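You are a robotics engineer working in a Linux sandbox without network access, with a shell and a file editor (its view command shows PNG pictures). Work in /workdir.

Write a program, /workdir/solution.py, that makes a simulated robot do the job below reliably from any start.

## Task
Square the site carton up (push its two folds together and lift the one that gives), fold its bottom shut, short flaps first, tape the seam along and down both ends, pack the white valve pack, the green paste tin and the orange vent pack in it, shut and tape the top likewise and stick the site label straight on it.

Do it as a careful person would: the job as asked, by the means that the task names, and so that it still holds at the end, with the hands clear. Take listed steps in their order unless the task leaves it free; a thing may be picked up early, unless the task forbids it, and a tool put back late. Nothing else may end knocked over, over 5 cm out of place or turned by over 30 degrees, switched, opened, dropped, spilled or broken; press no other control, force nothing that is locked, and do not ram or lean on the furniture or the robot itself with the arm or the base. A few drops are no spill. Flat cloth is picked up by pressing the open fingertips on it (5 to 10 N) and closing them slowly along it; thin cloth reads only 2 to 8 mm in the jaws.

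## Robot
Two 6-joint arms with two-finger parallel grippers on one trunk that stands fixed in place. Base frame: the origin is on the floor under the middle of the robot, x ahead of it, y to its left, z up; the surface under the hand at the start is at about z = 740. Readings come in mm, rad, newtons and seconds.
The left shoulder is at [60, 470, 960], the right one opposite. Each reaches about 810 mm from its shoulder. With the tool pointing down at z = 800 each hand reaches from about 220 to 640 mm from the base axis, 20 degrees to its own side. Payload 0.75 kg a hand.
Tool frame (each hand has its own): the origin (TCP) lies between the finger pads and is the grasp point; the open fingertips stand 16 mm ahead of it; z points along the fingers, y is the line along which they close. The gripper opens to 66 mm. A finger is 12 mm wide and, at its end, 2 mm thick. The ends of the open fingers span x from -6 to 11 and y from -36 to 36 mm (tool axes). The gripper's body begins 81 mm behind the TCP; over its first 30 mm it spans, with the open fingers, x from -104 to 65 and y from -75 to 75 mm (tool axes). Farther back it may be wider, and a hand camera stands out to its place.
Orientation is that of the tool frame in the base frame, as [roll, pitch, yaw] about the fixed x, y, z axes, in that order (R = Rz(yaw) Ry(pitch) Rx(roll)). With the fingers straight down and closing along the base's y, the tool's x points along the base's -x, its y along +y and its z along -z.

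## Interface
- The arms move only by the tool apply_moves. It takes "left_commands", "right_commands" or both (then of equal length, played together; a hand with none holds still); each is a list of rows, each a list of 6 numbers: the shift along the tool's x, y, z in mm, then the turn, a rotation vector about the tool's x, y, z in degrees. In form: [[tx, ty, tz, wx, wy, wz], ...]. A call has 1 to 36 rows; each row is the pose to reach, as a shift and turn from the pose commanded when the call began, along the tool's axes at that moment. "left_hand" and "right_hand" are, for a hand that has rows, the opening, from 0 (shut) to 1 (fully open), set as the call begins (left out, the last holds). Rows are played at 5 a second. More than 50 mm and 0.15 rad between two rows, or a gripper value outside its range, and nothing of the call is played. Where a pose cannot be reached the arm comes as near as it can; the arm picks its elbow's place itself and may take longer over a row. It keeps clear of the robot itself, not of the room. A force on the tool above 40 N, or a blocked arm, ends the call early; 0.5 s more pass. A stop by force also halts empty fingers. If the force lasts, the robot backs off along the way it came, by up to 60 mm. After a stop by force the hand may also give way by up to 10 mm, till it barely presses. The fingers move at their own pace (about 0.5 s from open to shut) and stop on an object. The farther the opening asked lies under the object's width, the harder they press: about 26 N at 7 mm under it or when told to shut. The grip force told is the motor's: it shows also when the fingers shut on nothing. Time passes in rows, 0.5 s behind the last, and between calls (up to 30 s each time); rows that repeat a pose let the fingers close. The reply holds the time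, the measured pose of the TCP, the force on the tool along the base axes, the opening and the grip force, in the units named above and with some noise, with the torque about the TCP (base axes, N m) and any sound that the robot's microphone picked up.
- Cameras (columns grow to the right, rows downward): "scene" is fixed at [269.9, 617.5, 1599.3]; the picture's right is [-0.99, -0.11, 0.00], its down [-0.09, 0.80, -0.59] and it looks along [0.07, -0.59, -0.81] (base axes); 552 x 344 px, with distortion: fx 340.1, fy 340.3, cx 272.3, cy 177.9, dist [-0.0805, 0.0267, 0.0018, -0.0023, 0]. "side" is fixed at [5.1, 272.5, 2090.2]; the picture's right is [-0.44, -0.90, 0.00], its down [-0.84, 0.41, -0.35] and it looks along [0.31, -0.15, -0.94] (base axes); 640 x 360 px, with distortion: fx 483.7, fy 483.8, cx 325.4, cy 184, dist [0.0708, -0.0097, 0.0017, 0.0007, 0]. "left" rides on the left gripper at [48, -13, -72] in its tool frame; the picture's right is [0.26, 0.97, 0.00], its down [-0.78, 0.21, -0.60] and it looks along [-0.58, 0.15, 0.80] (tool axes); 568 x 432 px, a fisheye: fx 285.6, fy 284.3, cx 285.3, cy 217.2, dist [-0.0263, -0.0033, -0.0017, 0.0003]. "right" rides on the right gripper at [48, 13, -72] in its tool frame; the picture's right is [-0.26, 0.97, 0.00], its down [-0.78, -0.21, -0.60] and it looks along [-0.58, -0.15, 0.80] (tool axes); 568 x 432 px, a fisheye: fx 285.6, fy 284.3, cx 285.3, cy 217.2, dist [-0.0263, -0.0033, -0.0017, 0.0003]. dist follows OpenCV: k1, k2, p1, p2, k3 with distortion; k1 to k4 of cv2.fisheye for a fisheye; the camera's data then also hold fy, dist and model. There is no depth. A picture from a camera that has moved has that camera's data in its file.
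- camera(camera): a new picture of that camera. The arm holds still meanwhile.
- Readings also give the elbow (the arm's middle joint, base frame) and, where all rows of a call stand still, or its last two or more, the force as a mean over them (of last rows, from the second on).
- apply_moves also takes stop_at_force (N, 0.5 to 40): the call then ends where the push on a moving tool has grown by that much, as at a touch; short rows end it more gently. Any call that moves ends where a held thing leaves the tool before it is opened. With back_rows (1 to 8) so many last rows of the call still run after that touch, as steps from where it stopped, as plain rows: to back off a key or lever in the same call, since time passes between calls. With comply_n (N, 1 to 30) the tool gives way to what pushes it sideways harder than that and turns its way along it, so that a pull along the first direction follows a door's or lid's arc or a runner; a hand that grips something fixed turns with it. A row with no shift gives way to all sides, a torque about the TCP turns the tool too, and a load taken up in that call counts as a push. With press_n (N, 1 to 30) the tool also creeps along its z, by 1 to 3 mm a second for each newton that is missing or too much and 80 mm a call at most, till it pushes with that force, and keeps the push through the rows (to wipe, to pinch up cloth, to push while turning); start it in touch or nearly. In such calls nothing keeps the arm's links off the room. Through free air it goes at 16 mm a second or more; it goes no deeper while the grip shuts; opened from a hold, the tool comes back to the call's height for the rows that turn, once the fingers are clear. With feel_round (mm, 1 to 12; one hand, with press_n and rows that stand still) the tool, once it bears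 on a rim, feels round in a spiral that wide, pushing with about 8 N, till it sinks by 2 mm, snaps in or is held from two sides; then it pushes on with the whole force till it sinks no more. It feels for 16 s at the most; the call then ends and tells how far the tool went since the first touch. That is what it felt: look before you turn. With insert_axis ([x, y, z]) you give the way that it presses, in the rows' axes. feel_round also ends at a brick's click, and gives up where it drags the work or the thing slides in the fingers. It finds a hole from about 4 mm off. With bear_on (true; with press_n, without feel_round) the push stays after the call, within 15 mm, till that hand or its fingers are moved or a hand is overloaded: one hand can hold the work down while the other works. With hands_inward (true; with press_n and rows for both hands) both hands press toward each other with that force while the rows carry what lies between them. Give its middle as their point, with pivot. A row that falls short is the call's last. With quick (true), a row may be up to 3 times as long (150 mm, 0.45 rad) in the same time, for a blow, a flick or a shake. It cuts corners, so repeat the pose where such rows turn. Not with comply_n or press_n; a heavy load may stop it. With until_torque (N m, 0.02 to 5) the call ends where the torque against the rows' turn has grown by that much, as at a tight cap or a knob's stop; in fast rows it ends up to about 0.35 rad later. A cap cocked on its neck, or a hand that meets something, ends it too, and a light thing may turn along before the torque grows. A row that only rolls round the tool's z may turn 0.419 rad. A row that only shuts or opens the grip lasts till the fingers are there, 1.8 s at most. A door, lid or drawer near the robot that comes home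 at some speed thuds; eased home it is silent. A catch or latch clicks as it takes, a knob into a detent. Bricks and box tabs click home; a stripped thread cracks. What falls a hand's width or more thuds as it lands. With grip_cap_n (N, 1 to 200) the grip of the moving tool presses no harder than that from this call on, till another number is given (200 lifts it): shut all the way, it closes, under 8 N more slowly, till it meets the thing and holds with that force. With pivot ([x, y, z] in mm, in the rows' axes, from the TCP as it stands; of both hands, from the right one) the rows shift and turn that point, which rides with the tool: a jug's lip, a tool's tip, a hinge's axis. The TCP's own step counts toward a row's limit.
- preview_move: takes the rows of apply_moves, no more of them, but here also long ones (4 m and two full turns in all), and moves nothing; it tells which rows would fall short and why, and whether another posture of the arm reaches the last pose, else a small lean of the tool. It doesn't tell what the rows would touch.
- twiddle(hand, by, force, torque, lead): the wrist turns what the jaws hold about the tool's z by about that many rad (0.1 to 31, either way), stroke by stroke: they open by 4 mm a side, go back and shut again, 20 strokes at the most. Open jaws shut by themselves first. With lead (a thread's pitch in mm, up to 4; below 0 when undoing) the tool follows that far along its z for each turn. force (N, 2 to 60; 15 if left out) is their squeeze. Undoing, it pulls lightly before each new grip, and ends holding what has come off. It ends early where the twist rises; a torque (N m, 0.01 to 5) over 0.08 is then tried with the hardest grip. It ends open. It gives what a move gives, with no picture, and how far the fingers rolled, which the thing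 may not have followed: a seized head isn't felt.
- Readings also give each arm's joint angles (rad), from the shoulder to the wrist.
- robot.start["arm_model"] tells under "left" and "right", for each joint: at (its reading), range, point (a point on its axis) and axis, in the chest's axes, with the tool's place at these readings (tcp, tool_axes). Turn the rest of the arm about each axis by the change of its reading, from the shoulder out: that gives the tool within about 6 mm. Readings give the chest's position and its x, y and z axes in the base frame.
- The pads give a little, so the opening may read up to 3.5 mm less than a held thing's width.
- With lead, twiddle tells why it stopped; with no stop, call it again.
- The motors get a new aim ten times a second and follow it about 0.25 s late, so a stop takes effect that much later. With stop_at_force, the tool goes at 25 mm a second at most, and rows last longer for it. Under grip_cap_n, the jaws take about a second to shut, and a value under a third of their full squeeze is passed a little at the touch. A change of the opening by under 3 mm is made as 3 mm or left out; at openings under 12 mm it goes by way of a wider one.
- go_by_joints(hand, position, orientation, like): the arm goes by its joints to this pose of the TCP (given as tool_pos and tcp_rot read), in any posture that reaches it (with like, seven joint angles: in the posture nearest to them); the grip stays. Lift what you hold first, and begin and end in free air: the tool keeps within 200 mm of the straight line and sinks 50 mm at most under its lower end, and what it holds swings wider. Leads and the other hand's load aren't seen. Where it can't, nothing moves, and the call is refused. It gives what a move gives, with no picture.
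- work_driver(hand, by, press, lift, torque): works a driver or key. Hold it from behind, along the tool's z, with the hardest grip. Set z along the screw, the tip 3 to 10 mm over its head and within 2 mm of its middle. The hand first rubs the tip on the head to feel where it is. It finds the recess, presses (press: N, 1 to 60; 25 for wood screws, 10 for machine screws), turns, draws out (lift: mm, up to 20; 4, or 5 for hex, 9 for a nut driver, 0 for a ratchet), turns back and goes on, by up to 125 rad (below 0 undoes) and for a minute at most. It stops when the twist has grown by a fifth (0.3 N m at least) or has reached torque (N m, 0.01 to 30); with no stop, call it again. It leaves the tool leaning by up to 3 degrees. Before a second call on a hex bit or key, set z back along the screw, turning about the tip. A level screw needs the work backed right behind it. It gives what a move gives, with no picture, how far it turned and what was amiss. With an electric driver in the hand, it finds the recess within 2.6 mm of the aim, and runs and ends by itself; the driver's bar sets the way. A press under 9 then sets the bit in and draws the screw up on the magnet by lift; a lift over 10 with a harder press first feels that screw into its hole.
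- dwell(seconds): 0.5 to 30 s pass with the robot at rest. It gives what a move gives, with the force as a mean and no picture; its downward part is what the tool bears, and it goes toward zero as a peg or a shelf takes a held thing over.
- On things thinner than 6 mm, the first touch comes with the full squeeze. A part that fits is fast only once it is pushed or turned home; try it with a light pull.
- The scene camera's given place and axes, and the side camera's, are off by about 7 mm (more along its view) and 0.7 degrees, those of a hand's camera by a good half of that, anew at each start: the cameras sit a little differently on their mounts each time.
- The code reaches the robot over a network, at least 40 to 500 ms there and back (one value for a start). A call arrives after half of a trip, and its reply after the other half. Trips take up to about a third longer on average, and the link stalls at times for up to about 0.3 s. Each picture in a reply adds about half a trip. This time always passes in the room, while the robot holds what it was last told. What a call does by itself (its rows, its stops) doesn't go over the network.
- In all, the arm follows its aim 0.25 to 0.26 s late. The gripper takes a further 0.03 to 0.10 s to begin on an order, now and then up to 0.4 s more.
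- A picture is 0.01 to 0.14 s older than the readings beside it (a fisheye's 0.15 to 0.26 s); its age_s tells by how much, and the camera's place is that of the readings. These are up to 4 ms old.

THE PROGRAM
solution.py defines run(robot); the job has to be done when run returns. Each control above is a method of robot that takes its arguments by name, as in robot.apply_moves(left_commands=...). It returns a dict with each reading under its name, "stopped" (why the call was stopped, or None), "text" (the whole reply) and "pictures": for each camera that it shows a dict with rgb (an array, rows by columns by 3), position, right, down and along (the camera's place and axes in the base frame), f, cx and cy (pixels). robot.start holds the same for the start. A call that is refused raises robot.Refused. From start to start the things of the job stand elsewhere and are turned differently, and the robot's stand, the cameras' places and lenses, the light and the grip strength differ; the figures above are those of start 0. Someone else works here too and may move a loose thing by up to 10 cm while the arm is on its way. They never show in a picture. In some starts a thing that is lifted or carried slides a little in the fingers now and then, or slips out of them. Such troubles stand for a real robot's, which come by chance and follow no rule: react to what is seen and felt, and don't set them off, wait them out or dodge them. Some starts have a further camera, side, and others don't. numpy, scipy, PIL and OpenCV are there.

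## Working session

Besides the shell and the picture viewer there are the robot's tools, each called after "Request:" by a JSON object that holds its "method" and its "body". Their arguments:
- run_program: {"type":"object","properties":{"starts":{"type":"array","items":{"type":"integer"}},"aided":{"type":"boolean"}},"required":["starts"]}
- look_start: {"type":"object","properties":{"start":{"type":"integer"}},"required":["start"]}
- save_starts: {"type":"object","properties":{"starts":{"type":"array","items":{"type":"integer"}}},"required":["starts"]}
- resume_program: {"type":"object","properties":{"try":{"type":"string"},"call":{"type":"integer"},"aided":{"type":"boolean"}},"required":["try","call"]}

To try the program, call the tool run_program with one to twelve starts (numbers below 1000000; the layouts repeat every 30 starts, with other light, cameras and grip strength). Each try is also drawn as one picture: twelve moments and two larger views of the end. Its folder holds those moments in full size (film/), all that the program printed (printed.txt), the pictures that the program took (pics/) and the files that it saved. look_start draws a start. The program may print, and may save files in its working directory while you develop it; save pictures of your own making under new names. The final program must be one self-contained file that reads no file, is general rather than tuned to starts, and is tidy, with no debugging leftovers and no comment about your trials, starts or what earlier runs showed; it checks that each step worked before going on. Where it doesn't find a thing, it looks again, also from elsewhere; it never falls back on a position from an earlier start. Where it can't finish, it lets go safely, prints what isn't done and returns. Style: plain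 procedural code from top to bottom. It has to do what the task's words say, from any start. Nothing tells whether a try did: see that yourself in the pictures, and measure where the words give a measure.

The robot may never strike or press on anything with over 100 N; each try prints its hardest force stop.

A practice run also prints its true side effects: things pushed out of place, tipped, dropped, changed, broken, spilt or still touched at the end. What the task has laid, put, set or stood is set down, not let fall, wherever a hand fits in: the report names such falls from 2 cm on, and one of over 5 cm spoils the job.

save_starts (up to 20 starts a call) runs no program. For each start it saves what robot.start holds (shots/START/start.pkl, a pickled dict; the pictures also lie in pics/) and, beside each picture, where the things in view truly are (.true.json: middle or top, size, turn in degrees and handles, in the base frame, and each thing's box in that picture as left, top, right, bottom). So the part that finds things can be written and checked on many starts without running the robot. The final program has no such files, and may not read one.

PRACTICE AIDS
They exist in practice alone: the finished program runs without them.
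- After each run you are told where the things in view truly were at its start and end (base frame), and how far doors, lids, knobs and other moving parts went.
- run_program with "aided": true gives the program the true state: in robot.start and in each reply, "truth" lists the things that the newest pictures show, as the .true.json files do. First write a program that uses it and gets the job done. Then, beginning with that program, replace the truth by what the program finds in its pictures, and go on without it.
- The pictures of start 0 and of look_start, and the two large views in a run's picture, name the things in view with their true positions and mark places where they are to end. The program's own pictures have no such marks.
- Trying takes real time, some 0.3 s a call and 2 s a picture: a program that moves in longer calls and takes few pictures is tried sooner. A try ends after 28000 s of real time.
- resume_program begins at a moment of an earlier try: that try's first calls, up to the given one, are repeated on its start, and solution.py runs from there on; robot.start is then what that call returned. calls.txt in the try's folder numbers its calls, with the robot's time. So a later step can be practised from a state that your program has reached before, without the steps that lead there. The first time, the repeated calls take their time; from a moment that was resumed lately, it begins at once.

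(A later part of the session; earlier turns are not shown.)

```bash
cd /workdir && wc -l src/*.py && cat src/a_core.py
```

```text
   542 src/a_core.py
   171 src/b_room.py
    59 src/c_carton.py
   171 src/d_sight.py
   120 src/e_things.py
   130 src/f_poses.py
   251 src/g_plans.py
   118 src/h_look.py
   189 src/i_goods.py
   183 src/j_square.py
   219 src/k_fold.py
    97 src/l_pack.py
    83 src/z_run.py
  2333 total
import re
from itertools import product

import numpy as np
import cv2
from scipy.optimize import least_squares
from scipy.spatial.transform import Rotation

X, Y, Z = np.eye(3)
BENCH = 740.0
L, R = "left", "right"
SIDE = {L: -1, R: 1}
TIP = np.array([3.0, 0, 16])  # the middle between the fingertips, in the tool frame
S = {}  # what the program knows: readings, calibration, the things on the bench


class Trouble(Exception):
    """A step did not work and cannot be made good."""


# ---------------------------------------------------------------- geometry

def unit(v):
    v = np.asarray(v, float)
    return v / np.linalg.norm(v)


def pose(p, rotation=None):
    T = np.eye(4)
    T[:3, 3] = p
    if rotation is not None:
        T[:3, :3] = rotation
    return T


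def inv(T):
    return pose(-T[:3, :3].T @ T[:3, 3], T[:3, :3].T)


def at(T, points):
    return np.asarray(points, float) @ T[:3, :3].T + T[:3, 3]


def turn(degrees):
    return Rotation.from_rotvec(np.radians(np.asarray(degrees, float))).as_matrix()


def angles(rotation):
    return np.degrees(Rotation.from_matrix(rotation).as_rotvec())


def rot_z(a):
    c, s = np.cos(a), np.sin(a)
    return np.array([[c, -s, 0], [s, c, 0], [0, 0, 1.0]])


def rot_y(a):
    c, s = np.cos(a), np.sin(a)
    return np.array([[c, 0, s], [0, 1.0, 0], [-s, 0, c]])


def rot_x(a):
    c, s = np.cos(a), np.sin(a)
    return np.array([[1.0, 0, 0], [0, c, -s], [0, s, c]])


def sind(a):
    return np.sin(np.radians(a))


def cosd(a):
    return np.cos(np.radians(a))


def wrap(a, period=360.0):
    return (a + period / 2) % period - period / 2


def placed(x, y, yaw, z=BENCH):
    return pose([x, y, z], rot_z(np.radians(yaw)))


def yaw_of(T):
    return np.degrees(np.arctan2(T[1, 0], T[0, 0]))


def axes(z, x=None, y=None):
    """The orientation that points along z, with its x (or y) as near to the given one as can be."""
    z = unit(z)
    if x is None:
        x = np.cross(y, z)
    x = unit(x - z * np.dot(x, z))
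    return np.column_stack([x, np.cross(z, x), z])


def spun(degrees):
    return pose(np.zeros(3), turn(degrees))


def shifted(T, d):
    return pose(T[:3, 3] + d, T[:3, :3])


def turned(T, point, degrees):
    return pose(point, turn(degrees)) @ shifted(T, -np.asarray(point, float))


def tip_at(point, rotation):
    """The tool pose that has the fingertips at a point."""
    return pose(np.asarray(point, float) - rotation @ TIP, rotation)


def gap(A, B):
    """Shift (mm) and turn (degrees) from pose A to pose B, in base axes."""
    return np.r_[B[:3, 3] - A[:3, 3], angles(B[:3, :3] @ A[:3, :3].T)]


def between(A, B, t):
    d = gap(A, B) * t
    return pose(A[:3, 3] + d[:3], turn(d[3:]) @ A[:3, :3])


# ---------------------------------------------------------------- the arms

LOW = np.array([-3.054, -1.815, 0.035, -3.054, 0.0, -3.054])
HIGH = np.array([3.054, 1.2217, 3.1067, 3.054, 2.199, 3.054])
SOFTNESS = np.radians([0.8, 0.165, 0.13, 0.8, 0.48, 0.9])  # per N m
FRICTION = np.radians([0.13, 0.66, 0.42, 0.16, 0.2, 0.17])
PARKED = np.radians([-12.0, -14.0, 98.0, 0.0, 92.0, 0.0])
SHOULDER = {hand: pose([60, -470 * s, 960]) for hand, s in SIDE.items()}


def links(hand, q):
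    """Frames of the upper arm, the forearm, the wrist and the tool."""
    s = SIDE[hand]
    upper = S["shoulder"][hand] @ pose(np.zeros(3), rot_z(s * q[0]) @ rot_y(q[1]))
    fore = upper @ pose([60, 0, 300], rot_y(q[2]))
    wrist = fore @ pose([0, 0, 300], rot_z(s * q[3]) @ rot_y(q[4]))
    return upper, fore, wrist, wrist @ pose([0, 0, 200], rot_z(s * q[5]))


def forward(hand, q):
    return links(hand, q)[3]


def inverse(hand, T):
    """Joint angles for a tool pose, with the wrist bent forward; None where the arm is too short."""
    s, T = SIDE[hand], inv(S["shoulder"][hand]) @ T
    w = T[:3, 3] - 200 * T[:3, 2]
    out, upper = np.hypot(w[0], w[1]), np.hypot(60, 300)
    c = (w @ w - upper ** 2 - 300 ** 2) / (600 * upper)
    if abs(c) > 1:
        return None
    bend, crank = np.arccos(c), np.arctan2(60, 300)
    waist = np.arctan2(w[1], w[0])
    shoulder = np.arctan2(out, w[2]) - np.arctan2(300 * np.sin(bend), upper + 300 * np.cos(bend)) - crank
    M = (rot_z(waist) @ rot_y(shoulder + bend + crank)).T @ T[:3, :3]
    return np.array([s * waist, shoulder, bend + crank, s * np.arctan2(M[1, 2], M[0, 2]),
                     np.arccos(np.clip(M[2, 2], -1, 1)), s * np.arctan2(M[2, 1], -M[2, 0])])


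def to_motors(hand, q):
    """The tool pose that the robot itself reckons for some joint readings."""
    return SHOULDER[hand] @ inv(S["shoulder"][hand]) @ forward(hand, q)


def from_motors(hand, T):
    return inverse(hand, S["shoulder"][hand] @ inv(SHOULDER[hand]) @ T)


def leeway(q):
    """Degrees left to the nearest joint limit, the stretched elbow or the stretched wrist."""
    if q is None:
        return -90.0
    return np.degrees(min((q - LOW).min(), (HIGH - q).min(), (q[2] - 0.4) / 2))


def sag(hand, q, push=np.zeros(3)):
    """How far the joints give under the arm's weight, its load and a push (N) that it exerts."""
    s = SIDE[hand]
    upper, fore, wrist, tool = links(hand, q)
    axis = np.array([s * Z, upper[:3, 1], fore[:3, 1], s * fore[:3, 2], wrist[:3, 1], s * wrist[:3, 2]])
    lever = np.zeros((6, 3))
    lever[:2] += 5.9 * upper[:3, 2] + upper[:3, 0]
    lever[:3] += 3.3 * fore[:3, 2]
    lever += 0.65 * wrist[:3, 2] - 0.1 * tool[:3, 0]
    weight, centre = S["load"][hand]
    origin = np.array([upper[:3, 3]] * 2 + [fore[:3, 3]] + [wrist[:3, 3]] * 3)
    lever += weight * (at(tool, centre) - origin) / 1000
    torque = np.cross(lever, -Z) - np.cross(at(tool, S["point"][hand]) - origin, push) / 1000
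    return SOFTNESS * (torque * axis).sum(1)


def strength(hand, T, way):
    """The hardest push (N) one way at a pose, before the arm takes itself for blocked."""
    q = inverse(hand, T)
    return 0.0 if q is None else 0.112 / np.abs(sag(hand, q, way) - sag(hand, q)).max()


def read_pose(reply, hand):
    return pose(reply[hand + "_tool_pos"], Rotation.from_euler("xyz", reply[hand + "_tcp_rot"]).as_matrix())


def joints(hand):
    """The true joint angles, from the last reading."""
    return S["read"][hand] + S["offset"][hand]


def tool(hand):
    return forward(hand, joints(hand))


def opening(hand):
    return S["reply"][hand + "_grip_width"]


def force(hand):
    return np.array(S["reply"][hand + "_force"], float)


def take_readings(reply):
    S["reply"] = {k: v for k, v in reply.items() if k != "pictures"}
    for hand in SIDE:
        told = np.array(reply[hand + "_joint angles"])[[0, 1, 3, 4, 5, 6]]
        fine = from_motors(hand, read_pose(reply, hand))
        S["read"][hand] = fine if fine is not None and np.abs(fine - told).max() < 0.02 else told


def trust_reading(hand):
    """In free air the reading shows where the motors are aimed."""
    q = S["read"][hand]
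    S["command"][hand] = to_motors(hand, q - sag(hand, q) + FRICTION * S["drag"][hand])
    S["aim"][hand], S["push"][hand] = joints(hand), np.zeros(3)


def commands(hand, path, push):
    """Motor poses that bring the true tool along a path of joint angles, against sag and friction."""
    out, drag = [], S["drag"][hand]
    before = S["aim"][hand] - sag(hand, S["aim"][hand], S["push"][hand])
    for q, now in zip(path, np.linspace(S["push"][hand], push, len(path) + 1)[1:]):
        strained = q - sag(hand, q, now)
        drag = np.clip(drag + (strained - before) / 0.002, -1, 1)
        before = strained
        out.append((to_motors(hand, strained - S["offset"][hand] + FRICTION * drag), drag, q, now))
    return out


def play(paths, grip=None, push=None, **options):
    """Play joint paths of equal length, a row a point.

    The hands named in push bear on something, with a force that changes steadily to the one given."""
    push = push or {}
    paths = {**{hand: [S["aim"][hand]] * len(next(iter(paths.values()))) for hand in push}, **paths}
    steps = {hand: commands(hand, path, push.get(hand, np.zeros(3))) for hand, path in paths.items()}
    first = {hand: S["command"][hand] for hand in paths}
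    rows = {hand: [] for hand in paths}
    for k in range(len(next(iter(steps.values())))):
        hops = [gap(first[hand], steps[hand][k][0]) for hand in paths]
        parts = int(max(max(np.linalg.norm(d[:3]) / 48, np.linalg.norm(d[3:]) / 8.3) for d in hops)) + 1
        for hand in paths:
            T, *rest = steps[hand][k]
            rows[hand] += [(between(first[hand], T, (i + 1) / parts), *rest) for i in range(parts)]
            first[hand] = T
    total = len(rows[hand])
    size = -(-total // -(-total // 36))
    for k in range(0, total, size):
        call = dict(options)
        for hand in paths:
            moves = [inv(S["command"][hand]) @ T for T, *_ in rows[hand][k:k + size]]
            call[hand + "_commands"] = [np.r_[M[:3, 3], angles(M[:3, :3])].round(3).tolist() for M in moves]
            if grip and hand in grip and k == 0:
                call[hand + "_hand"] = float(np.clip(grip[hand] / 66, 0, 1))
        reply = S["robot"].apply_moves(**call)
        take_readings(reply)
        stopped = reply["stopped"] or ""
        for hand in paths:
            S["command"][hand], S["drag"][hand], S["aim"][hand], S["push"][hand] = rows[hand][k:k + size][-1]
            if stopped or hand not in push:
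                trust_reading(hand)
        if "now the measured" in stopped:
            S["command"] = {hand: read_pose(reply, hand) for hand in SIDE}
        if "held thing left" in stopped and all(S["held"][hand] is None for hand in SIDE if f"{hand} hand" in stopped):
            done = min(k + int(re.search(r"row (\d+)", stopped)[1]), total) - 1
            rest = {hand: [q for _, _, q, _ in rows[hand][done:]] if hand in paths
                    else [S["aim"][hand]] * (total - done) for hand in SIDE}
            return play(rest, push={**{h: S["push"][h] for h in SIDE if h not in paths}, **push}, **options)
        if stopped:
            S["push"] = {hand: np.zeros(3) for hand in SIDE}
            raise Trouble(stopped)


def paced(paths, speed):
    """Resample joint paths of equal length to rows at a tool speed (mm/s), easing in and out."""
    cost = 0
    for hand, path in paths.items():
        tools = [forward(hand, q) for q in path]
        hops = np.array([gap(a, b) for a, b in zip(tools, tools[1:])])
        cost = np.maximum(cost, np.maximum.reduce([
            np.linalg.norm(hops[:, :3], axis=1), 5.0 * np.linalg.norm(hops[:, 3:], axis=1),
            170 * np.abs(np.diff(path, axis=0)).max(1)]))
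    way = np.r_[0, np.cumsum(cost + 1e-6)]
    count = int(way[-1] / (speed / 5)) + 1
    pace = np.minimum(1.0, 0.4 * np.minimum(np.arange(1, count + 3), np.arange(count + 2, 0, -1)))
    if way[-1] < 8:
        pace = np.ones(1)
    marks = np.cumsum(pace) / pace.sum() * way[-1]
    return {hand: np.column_stack([np.interp(marks, way, column) for column in np.array(path).T])
            for hand, path in paths.items()}


def solved(hand, poses):
    path = [inverse(hand, T) for T in poses]
    if any(leeway(q) < 0 for q in path):
        raise Trouble(f"the {hand} arm cannot reach along its way")


def follow(ways, speed=150, **options):
    """Lead the tools through lists of poses of equal length, in straight lines."""
    paths = {}
    for hand, way in ways.items():
        way = [forward(hand, S["aim"][hand])] + list(way)
        parts = max(1, 12 // (len(way) - 1))
        paths[hand] = solved(hand, way[:1] + [between(a, b, (i + 1) / parts)
                                              for a, b in zip(way, way[1:]) for i in range(parts)])
    return play(paced(paths, speed), **options)


def swing(goals, speed=200, **options):
    """Go to joint angles on a straight line of the joints."""
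    return play(paced({hand: np.linspace(S["aim"][hand], q, 16) for hand, q in goals.items()}, speed), **options)


def settle(goals, within=1.5):
    """Take out what the soft joints have left over at poses in free air."""
    for _ in range(3):
        off = {hand: T for hand, T in goals.items() if np.linalg.norm(gap(tool(hand), T)[:3]) > within}
        if not off:
            return
        play({hand: solved(hand, [T]) for hand, T in off.items()})


def bear(push, rows=4):
    """Change the force with which the hands push where they stand."""
    return play({hand: [S["aim"][hand]] * rows for hand in push}, push=push)


def set_grip(hand, width, rows=3, **options):
    """Work the fingers while the arm stands still."""
    reply = S["robot"].apply_moves(**{hand + "_commands": [[0.0] * 6] * rows,
                                      hand + "_hand": float(np.clip(width / 66, 0, 1))}, **options)
    take_readings(reply)
    return opening(hand)


def carry(hand, balls=None, weight=0.0, centre=TIP, point=TIP):
    """Note what a hand holds, in its tool frame: its shape, its weight (N) and centre, and the point it pushes with."""
    S["held"][hand], S["load"][hand], S["point"][hand] = balls, (weight, centre), point


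def begin(robot):
    S.update(robot=robot, shoulder=dict(SHOULDER), mishaps=0)
    S.update({name: {} for name in ("read", "command", "aim", "push", "offset", "drag", "held", "load", "point",
                                    "mount", "told_mount", "white", "at", "room")})
    take_readings(robot.start)
    for hand in SIDE:
        S["offset"][hand] = S["drag"][hand] = np.zeros(6)
        carry(hand)
        S["mount"][hand] = S["told_mount"][hand] = (
            inv(read_pose(robot.start, hand)) @ told_place(robot.start["pictures"][hand]))
        trust_reading(hand)


# ---------------------------------------------------------------- the cameras

def told_place(picture):
    u, _, v = np.linalg.svd(np.column_stack([picture["right"], picture["down"], picture["along"]]))
    return pose(picture["position"], u @ v)


def place_of(view):
    """Where the hand camera of a picture truly was."""
    hand = view["name"]
    return forward(hand, view["read"] + S["offset"][hand]) @ S["mount"][hand]


def look(hand):
    """A new picture of a hand's camera, with its true place."""
    take_readings(S["robot"].dwell(seconds=0.5))
    view = dict(S["robot"].camera(camera=hand)["pictures"][hand], name=hand)
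    q = from_motors(hand, told_place(view) @ inv(S["told_mount"][hand]))
    view["read"] = q if q is not None and np.abs(q - S["read"][hand]).max() < 0.03 else S["read"][hand]
    view["place"] = place_of(view)
    view["arms"] = np.vstack([arm_balls(arm, joints(arm), laden=False) for arm in SIDE])
    return view


def project(view, points):
    """Pixels of points in the base frame."""
    points = np.asarray(points, float)
    x, y, z = at(inv(view["place"]), points.reshape(-1, 3)).T
    k = view["dist"]
    if view["model"] == "fisheye":
        r = np.hypot(x, y) + 1e-9
        t = np.arctan2(r, z)
        t2 = np.minimum(t * t, 2.5)
        g = t * (1 + t2 * (k[0] + t2 * (k[1] + t2 * (k[2] + t2 * k[3])))) / r
        u, v = x * g, y * g
    else:
        x, y = x / np.maximum(z, 1.0), y / np.maximum(z, 1.0)
        r2 = np.minimum(x * x + y * y, 1.5)
        g = 1 + r2 * (k[0] + r2 * (k[1] + r2 * k[4]))
        u = x * g + 2 * k[2] * x * y + k[3] * (r2 + 2 * x * x)
        v = y * g + 2 * k[3] * x * y + k[2] * (r2 + 2 * y * y)
    pixels = np.stack([u * view["f"] + view["cx"], v * view["fy"] + view["cy"]], -1)
    return pixels.reshape(points.shape[:-1] + (2,))


def in_picture(view, pixels, rim=4):
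    rows, columns = view["rgb"].shape[:2]
    u, v = pixels[..., 0], pixels[..., 1]
    inside = (u > rim) & (v > rim) & (u < columns - 1 - rim) & (v < rows - 1 - rim)
    if view["model"] == "fisheye":
        inside &= np.hypot(u - view["cx"], v - view["cy"]) < 0.98 * view["f"] - rim
    return inside


def grid(corner, right, down, columns, rows):
    return (np.asarray(corner, float) + np.arange(columns)[None, :, None] * np.asarray(right, float)
            + np.arange(rows)[:, None, None] * np.asarray(down, float))


def sampled(view, points, image=None):
    """What a picture shows at an array (rows, columns, 3) of points, and which of them are in it."""
    pixels = project(view, points).astype(np.float32)
    image = view["rgb"] if image is None else image
    return cv2.remap(image, pixels[..., 0], pixels[..., 1], cv2.INTER_LINEAR), in_picture(view, pixels)


# ---------------------------------------------------------------- calibration

SURVEY = np.radians([[-26, 10, 110, 61, 65, 99], [53, 7, 100, 4, 60, 83], [34, 29, 74, 34, 82, 42],
                     [47, 46, 59, -35, 83, -120], [66, 25, 86, -48, 99, -111], [36, -32, 154, -66, 50, -48],
                     [-57, -23, 141, 54, 66, 8]])


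def bench_marks(view):
    """Marks in the grain of the bench: their places on it, their looks and their rays in the camera."""
    eye = view["place"][:3, 3]
    points = grid([230, eye[1] - 450, BENCH], X, Y, 620, 900)
    flat, inside = sampled(view, points)
    inside &= np.linalg.norm(points - eye, axis=2) < 1.9 * (eye[2] - BENCH)
    grey = cv2.GaussianBlur(cv2.cvtColor(flat, cv2.COLOR_RGB2GRAY), (0, 0), 0.8)
    sift = cv2.SIFT_create(contrastThreshold=0.008, edgeThreshold=8)
    found = sift.detect(grey, cv2.erode(inside.astype(np.uint8), np.ones((9, 9))))
    found = sorted({k.pt: k for k in found}.values(), key=lambda k: -k.response)[:1500]
    if len(found) < 12:
        return None
    for k in found:
        k.angle = 0
    found, looks = sift.compute(grey, found)
    places = points[0, 0] + np.array([[*k.pt, 0] for k in found])
    return places, looks, at(inv(view["place"]), places)


def shared_marks(a, b, reach):
    """Rays to the marks that two pictures have in common."""
    unlike = (a[1] ** 2).sum(1)[:, None] + (b[1] ** 2).sum(1) - 2 * a[1] @ b[1].T
    unlike[np.hypot(a[0][:, :1] - b[0][:, 0], a[0][:, 1:2] - b[0][:, 1]) > reach] = 1e9
    partner, best = unlike.argmin(1), np.partition(unlike, 1, axis=1)
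    i = np.flatnonzero((best[:, 0] < 0.7 * best[:, 1]) & (best[:, 0] < 260 ** 2)
                       & (unlike.argmin(0)[partner] == np.arange(len(partner))))
    if len(i) < 12:
        return None
    _, fits = cv2.findHomography(a[0][i, :2], b[0][partner[i], :2], cv2.RANSAC, 1.5)
    if fits is None or fits.sum() < 12:
        return None
    i = i[fits.ravel() > 0]
    return a[2][i], b[2][partner[i]]


def calibrate(views):
    """Find the errors of joints, hand cameras and shoulders that make all pictures of the bench agree."""
    spread = np.tile([1, 0.7, 0.5, 2, 1.5, 2.5, 4, 4, 4, 0.35, 0.35, 0.35, 2, 2.5, 2, 0.3, 0.5, 0.01], 2)

    def adopt(errors):
        for hand, e in zip(SIDE, errors.reshape(2, -1)):
            S["offset"][hand] = np.radians(e[:6])
            S["mount"][hand] = shifted(spun(e[9:12]) @ S["told_mount"][hand], e[6:9])
            S["shoulder"][hand] = SHOULDER[hand] @ pose(e[12:15], turn(e[15:]))
        for view in views:
            view["place"] = place_of(view)

    def mismatch(errors):
        adopt(errors)
        places = np.array([view["place"] for view in views])
        hits, ranges = [], 0
        for index, ray in ((first, rays_a), (second, rays_b)):
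            way = np.einsum("nij,nj->ni", places[index, :3, :3], ray)
            way *= ((BENCH - places[index, 2, 3]) / way[:, 2])[:, None]
            hits.append(places[index, :2, 3] + way[:, :2])
            ranges = ranges + np.linalg.norm(way, axis=1)
        return (hits[0] - hits[1]) * (600 / ranges)[:, None]

    errors = np.zeros(36)
    for reach, scales in ((110, (30, 10, 4, 2, 1)), (6, (1, 0.7, 0.7))):
        marks = [bench_marks(view) for view in views]
        pairs = [(i, j, shared_marks(marks[i], marks[j], reach))
                 for i in range(len(views)) for j in range(i) if marks[i] and marks[j]]
        pairs = [p for p in pairs if p[2]]
        if sum(views[i]["name"] != views[j]["name"] for i, j, _ in pairs) < 2 or len(pairs) < len(views):
            return False
        first, second = (np.concatenate([[p[k]] * len(p[2][0]) for p in pairs]) for k in (0, 1))
        rays_a, rays_b = (np.vstack([p[2][k] for p in pairs]) for k in (0, 1))
        share = np.concatenate([[min(1.0, 30 / len(p[2][0]))] * len(p[2][0]) for p in pairs])
        for scale in scales:
            for _ in range(2):
                miss = mismatch(errors)
                weight = np.repeat(share / (scale ** 2 + (miss ** 2).sum(1)), 2)
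                slope = np.column_stack([(mismatch(errors + d) - miss).ravel() * 1e3 for d in np.eye(36) / 1e3])
                errors = errors - np.linalg.solve(slope.T @ (slope * weight[:, None]) + np.diag(spread ** -2.0),
                                                  slope.T @ (miss.ravel() * weight) + errors / spread ** 2)
        left_over = np.median(np.linalg.norm(mismatch(errors), axis=1))
    for hand in SIDE:
        S["aim"][hand] = joints(hand)
    S["fit"] = (len(pairs), len(first), left_over, errors)
    return left_over < 1.5


def survey():
    """Look the bench over with both hand cameras and calibrate the arms on what they saw."""
    views = []
    swing({hand: PARKED for hand in SIDE})
    for extra in (0.0, 0.12):
        for hand in SIDE:
            for q in SURVEY:
                swing({hand: q - [extra, 0, extra / 2, 0, 0, 2 * extra]})
                views.append(look(hand))
            swing({hand: PARKED})
        if calibrate(views):
            return views
    raise Trouble("the arms could not be calibrated on the bench")
```

```bash
cd /workdir && cat src/k_fold.py
```

```text
# ---------------------------------------------------------------- folding an end shut

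def folded(box, **angles_by_side):
    upper = box["upper"].copy()
    for name, angle in angles_by_side.items():
        upper[SIDES.index(name)] = angle
    return dict(box, upper=upper)


def fold_short(side, over):
    """Pinch a short flap, roll it inward, and press it so far over that it stays nearly flat."""
    box = S["carton"]
    start = box["upper"][side]

    def on(angle, tilt=0, width=34):
        return finger_on(box, side, angle, tilt, width, np.interp(angle, [90, 150], [52, 42]))

    if start < 45:
        travel(R, backed(on(start, start, BOARD), 50), grip={R: 40})
        follow({R: [on(start, start, BOARD)]}, 60)
        settle({R: on(start, start, BOARD)})
        pinch(R)
        follow({R: [on(a, a, BOARD) for a in np.linspace(start, 58, 7)[1:]]}, 70)
        for angle, tilt, width in ((64, 48, 11), (71, 35, 20), (80, 18, 28), (90, 0, 34)):
            follow({R: [on(angle, tilt, width)]}, 60, grip={R: width})
    else:
        travel(R, shifted(on(start), 50 * Z), grip={R: 34})
        follow({R: [on(start)]}, 50)
    follow({R: [on(a) for a in np.linspace(90, over, 4)]}, 50)
    follow({R: [on(a) for a in np.linspace(over, over - 62, 4)[1:]]}, 50)
    withdraw(R, 0, 100)
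    see_carton(folded(box, **{SIDES[side]: over / 2 + 3}), play_mm=22, flaps=(6, 6, 6, 6))


def fold_back_flap():
    """The right hand wedges both short flaps down, and the left one rolls the back flap over them."""
    box = S["carton"]
    grip, start = plan_pinch(box)[1], box["upper"][BACK]
    travel(L, backed(end_pinch(box, start, *grip), 55), grip={L: 36})
    follow({L: [end_pinch(box, start, *grip)]}, 60)
    settle({L: end_pinch(box, start, *grip)})
    pinch(L)
    if max(box["upper"][[BACK, FRONT]]) < 20 or min(box["upper"][[NEAR, FAR]]) < 80:
        follow({L: [end_pinch(box, a, *grip) for a in (start / 2, 0)]}, 50)
        travel(R, wedge(box, 55), grip={R: 66})
        settle({R: wedge(box, 55)})
        follow({R: [wedge(box, -18)]}, 40)
        follow({L: [end_pinch(box, a, *grip) for a in (12, 25, 38)]}, 50)
        set_grip(R, 44)
        follow({R: [wedge(box, 90)]}, 80)
        start = 38
    follow({L: [end_pinch(box, a, *grip) for a in np.linspace(start, 64, 5)[1:]]}, 50)
    box = see_carton(folded(box, far=88, back=62, near=88), (R,), flaps=(5, 10, 5, 10))
    if box["upper"][BACK] < 50:
        raise Trouble("the back flap has not gone over the short ones")


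def fold_front_flap():
    """One right finger pushes the front flap over while the other takes the back flap over from the left hand."""
    box = S["carton"]

    def on(angle):
        return finger_on(box, FRONT, angle, 0, 64, 55)

    start = box["upper"][FRONT]
    outside = shifted(on(start), -16 * box["K"][:3, 1])
    travel(R, shifted(outside, 45 * Z), grip={R: 64})
    follow({R: [outside]}, 60)
    follow({R: [on(a) for a in np.linspace(start, 68, 6)]}, 50, push={R: 0 * Z})
    set_grip(L, 14)
    withdraw(L, 55, 0, 50)
    follow({R: [on(79), on(90)]}, 40, push={R: -2 * Z})
    bear({R: -6 * Z})
    box = see_carton(folded(box, far=90, back=80, near=90, front=82), (L,), 20, (0, 5, 0, 5))
    hold_shut()
    ease_off(R, 60)
    box = see_carton(dict(box, upper=np.array(SHUT, float)), (R,))
    if at(inv(box["K"]) @ tool(L), TIP)[2] > HEIGHT / 2 + 9:
        raise Trouble("the long flaps do not lie flat")


def hold_shut():
    K = S["carton"]["K"]
    press_down(L, on_top(K, -70, 0, 0, *plan_near_hold(K)[1]), 8, 36)


def press_down(hand, T, newtons, width):
    travel(hand, shifted(T, 25 * Z), grip={hand: width})
    follow({hand: [T]}, 40, push={hand: 0 * Z})
    bear({hand: -newtons * Z})


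def ease_off(hand, rise):
    bear({hand: 0 * Z})
    withdraw(hand, 0, rise)


def shut_end(over, anew=False):
    """Fold the upper end shut, short flaps first; the left hand stays on it."""
    box = S["carton"]
    if anew or S["mishaps"]:
        sprung = [dict(box, upper=np.array(upper, float)) for upper in
                  (OPEN, (0, 0, 70, 0), (70, 0, 70, 0), (87, 25, 87, 0), (87, 45, 87, 45), SHUT)]
        see_carton(box, flaps=(15, 15, 15, 15), others=sprung)
    elif min(box["lower"]) > 80:
        see_carton(box)
    S["work"] = plan_work(box["K"][2, 3] - BENCH, CARTON)
    if min(S["carton"]["upper"]) > 80:
        return hold_shut()
    for side in (NEAR, NEAR, NEAR, FAR, FAR, FAR):
        if S["carton"]["upper"][side] < 64:
            place_carton(rate_work, seen=True)
            fold_short(side, over)
    if min(S["carton"]["upper"][[NEAR, FAR]]) < 58:
        raise Trouble("the short flaps do not stay down")
    place_carton(lambda K: rate_work(K) - 4 * max(0, yaw_of(K) - yaw_of(S["work"]) - 3), seen=True)
    fold_back_flap()
    fold_front_flap()


# ---------------------------------------------------------------- taping

def roll(stops, speed=25):
    """Lead the gun's roller through stops (x, z, pitch, push along x, push along z) in the plane of the seam.

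    Wherever the roller has come to bear on a face, that face is from then on reckoned to lie where it was felt."""
    for stop in np.array(stops, float):
        K, way = S["seam"], []
        for x, z, pitch, *push in np.linspace(S.get("roller", stop), stop, 5)[1:]:
            G, push = gun_on(K, x, z, pitch), K[:3, [0, 2]] @ push
            T = G @ S["in hand"][2]
            twist = np.cross(at(G, ROLLER) - T[:3, 3], push) @ G[:3, 2] / 1000
            give = np.sign(twist) * np.interp(abs(twist), [0, 0.54, 0.86, 1.12, 1.4], [0, 0.4, 2, 5, 8])
            way.append(turned(T, T[:3, 3], give * G[:3, 2]))
        follow({R: way}, speed, push={R: push})
        S["roller"] = stop
        check_hold()
        if not push.any():
            settle({R: way[-1]}, 3)
        elif np.linalg.norm(push) > 6:
            off = at(tool(R) @ inv(way[-1]) @ G, ROLLER) - at(G, ROLLER)
            if off @ unit(push) > 16:
                raise Trouble("the gun's roller has missed the carton")
            felt = K[:3, 3] + (off @ unit(push)) * unit(push) - 0.5 * (off @ K[:3, 1]) * K[:3, 1]
            S["seam"] = S["carton"]["K"] @ pose(np.clip(at(inv(S["carton"]["K"]), felt), -8, 8))


def tape_seam():
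    """Run the gun up the far wall, along the seam and down the near wall, while the left hand holds the carton."""
    take_gun()
    place, K = S["at"]["tape gun"], S["carton"]["K"]
    (pitch,) = plan_stroke(K)[1]
    x, z = LENGTH / 2 + 12.5, HEIGHT / 2 + 12.5
    travel(R, gun_on(K, x + 30, 20, pitch) @ S["in hand"][2], speed=120)
    see_held_gun([look(R)])
    bear({L: -15 * Z})
    S["seam"] = K
    S.pop("roller", None)
    roll([(x + 15, -12, pitch, 0, 0)], 50)
    roll([(x + 3, -12, pitch, 0, 0)] + [(x, -12, pitch, -7, 0)] * 2, 15)
    roll([(x, 18, pitch, -7, 0), (x, z - 19, pitch, -7, 0)])
    S["seam"] = K
    roll([(x + 2, z - 17, pitch, -0.1, 0), (x + 2, z + 5, pitch - 4, -0.1, 0), (x - 20, z + 5, pitch - 7, 0, 0)])
    roll([(x - 21, z, pitch - 7, 0, -8)] * 2, 15)
    roll([(x - 42, z, pitch - 10, 0, -8), (50, z, pitch / 2 + 26, 0, -8), (13, z, 62, 0, -8)])
    bear({L: 0 * Z})
    follow({L: [shifted(tool(L), 15 * Z - 20 * K[:3, 0])]}, 60)
    along, *hold = plan_side_hold(K)[1]
    press_down(L, on_top(K, along, 55, *hold), 15, 20)
    roll([(-26, z, 56, 0, -7.5), (-66, z, 50, 0, -7), (-106, z, 32, 0, -7)])
    S["seam"] = shifted(K, (S["seam"] - K)[2, 3] * Z)
    roll([(-108, z + 2, 32, 0, -0.1), (-x - 4, z + 2, 30, 0, -0.1), (-x - 4, z - 20, 30, 0, 0)])
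    roll([(-x, z - 21, 30, 7, 0)] * 2, 15)
    roll([(-x, 18, 29, 7, 0), (-x, -13, 28, 7, 0), (-x, -13, 28, 0.1, 0), (-x - 30, -4, 28, 0, 0)])
    ease_off(L, 40)
    withdraw(R, 0, 60)
    travel(L, PARKED, grip={L: 66})
    lay_gun(around(place))


def tape_along(views, start, way, across, length):
    """The length of a line on the carton that is warmer in colour than the card on both sides of it."""
    points = grid(start + way - 48 * across, 2 * way, 2 * across, int(length / 2), 49)
    excess = []
    for view in views:
        both, inside = sampled(view, points, np.dstack([tones(view), uncovered(view)]))
        warmth = np.ma.masked_array(cv2.blur(both[..., 0] + both[..., 1], (3, 1)), ~inside | (both[..., 3] < 0.9))
        excess.append(np.ma.median(warmth[17:32], 0) - np.ma.median(warmth[np.r_[:8, 41:49]], 0))
    S["excess"] = np.ma.array(excess).mean(0).filled(np.nan)
    return length * (np.ma.array(excess).mean(0) > 0.055).mean()


def tape_laid():
    """Look at both ends of the carton. True if the tape runs along the whole seam and well down both walls."""
    K, views = S["carton"]["K"], {}
    for hand, end in SIDE.items():
        options = product((38, 48, 60), (0, -25, 25, -45), (290, 350), (0, -45, 45, -90, 90))
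        views[end] = first_sight(hand, (
            aimed(hand, at(K, [end * LENGTH / 2, 0, 35]), away * K[:3, :3] @ turn((aside + 90 + 90 * end) * Z) @ turn(slope * Y) @ X, roll)
            for slope, aside, away, roll in options))
    box, share = fit_carton(S["carton"], views[1] + views[-1], 20)
    K = note_carton(box)["K"]
    seam = 10 + tape_along(views[1] + views[-1], at(K, [5 - LENGTH / 2, 0, HEIGHT / 2]), K[:3, 0], K[:3, 1], LENGTH - 10)
    ends = [tape_along(seen, at(K, [end * LENGTH / 2, 0, HEIGHT / 2]), -Z, K[:3, 1], 70) for end, seen in views.items() if seen]
    print(f"Tape: {seam:.0f} mm along the seam, and down the ends", " and ".join(f"{length:.0f} mm" for length in ends))
    return share > 0.5 and seam > LENGTH - 5 and min(ends, default=0) > 45


def tape_shut(over):
    """Tape the folded end till the tape is seen to be all there; flaps that have sprung up are folded down again."""
    for _ in range(3):
        if not S["push"][L].any():
            shut_end(over, anew=True)
        tape_seam()
        if tape_laid():
            return
    raise Trouble("the tape does not cover the seam and both ends")
```

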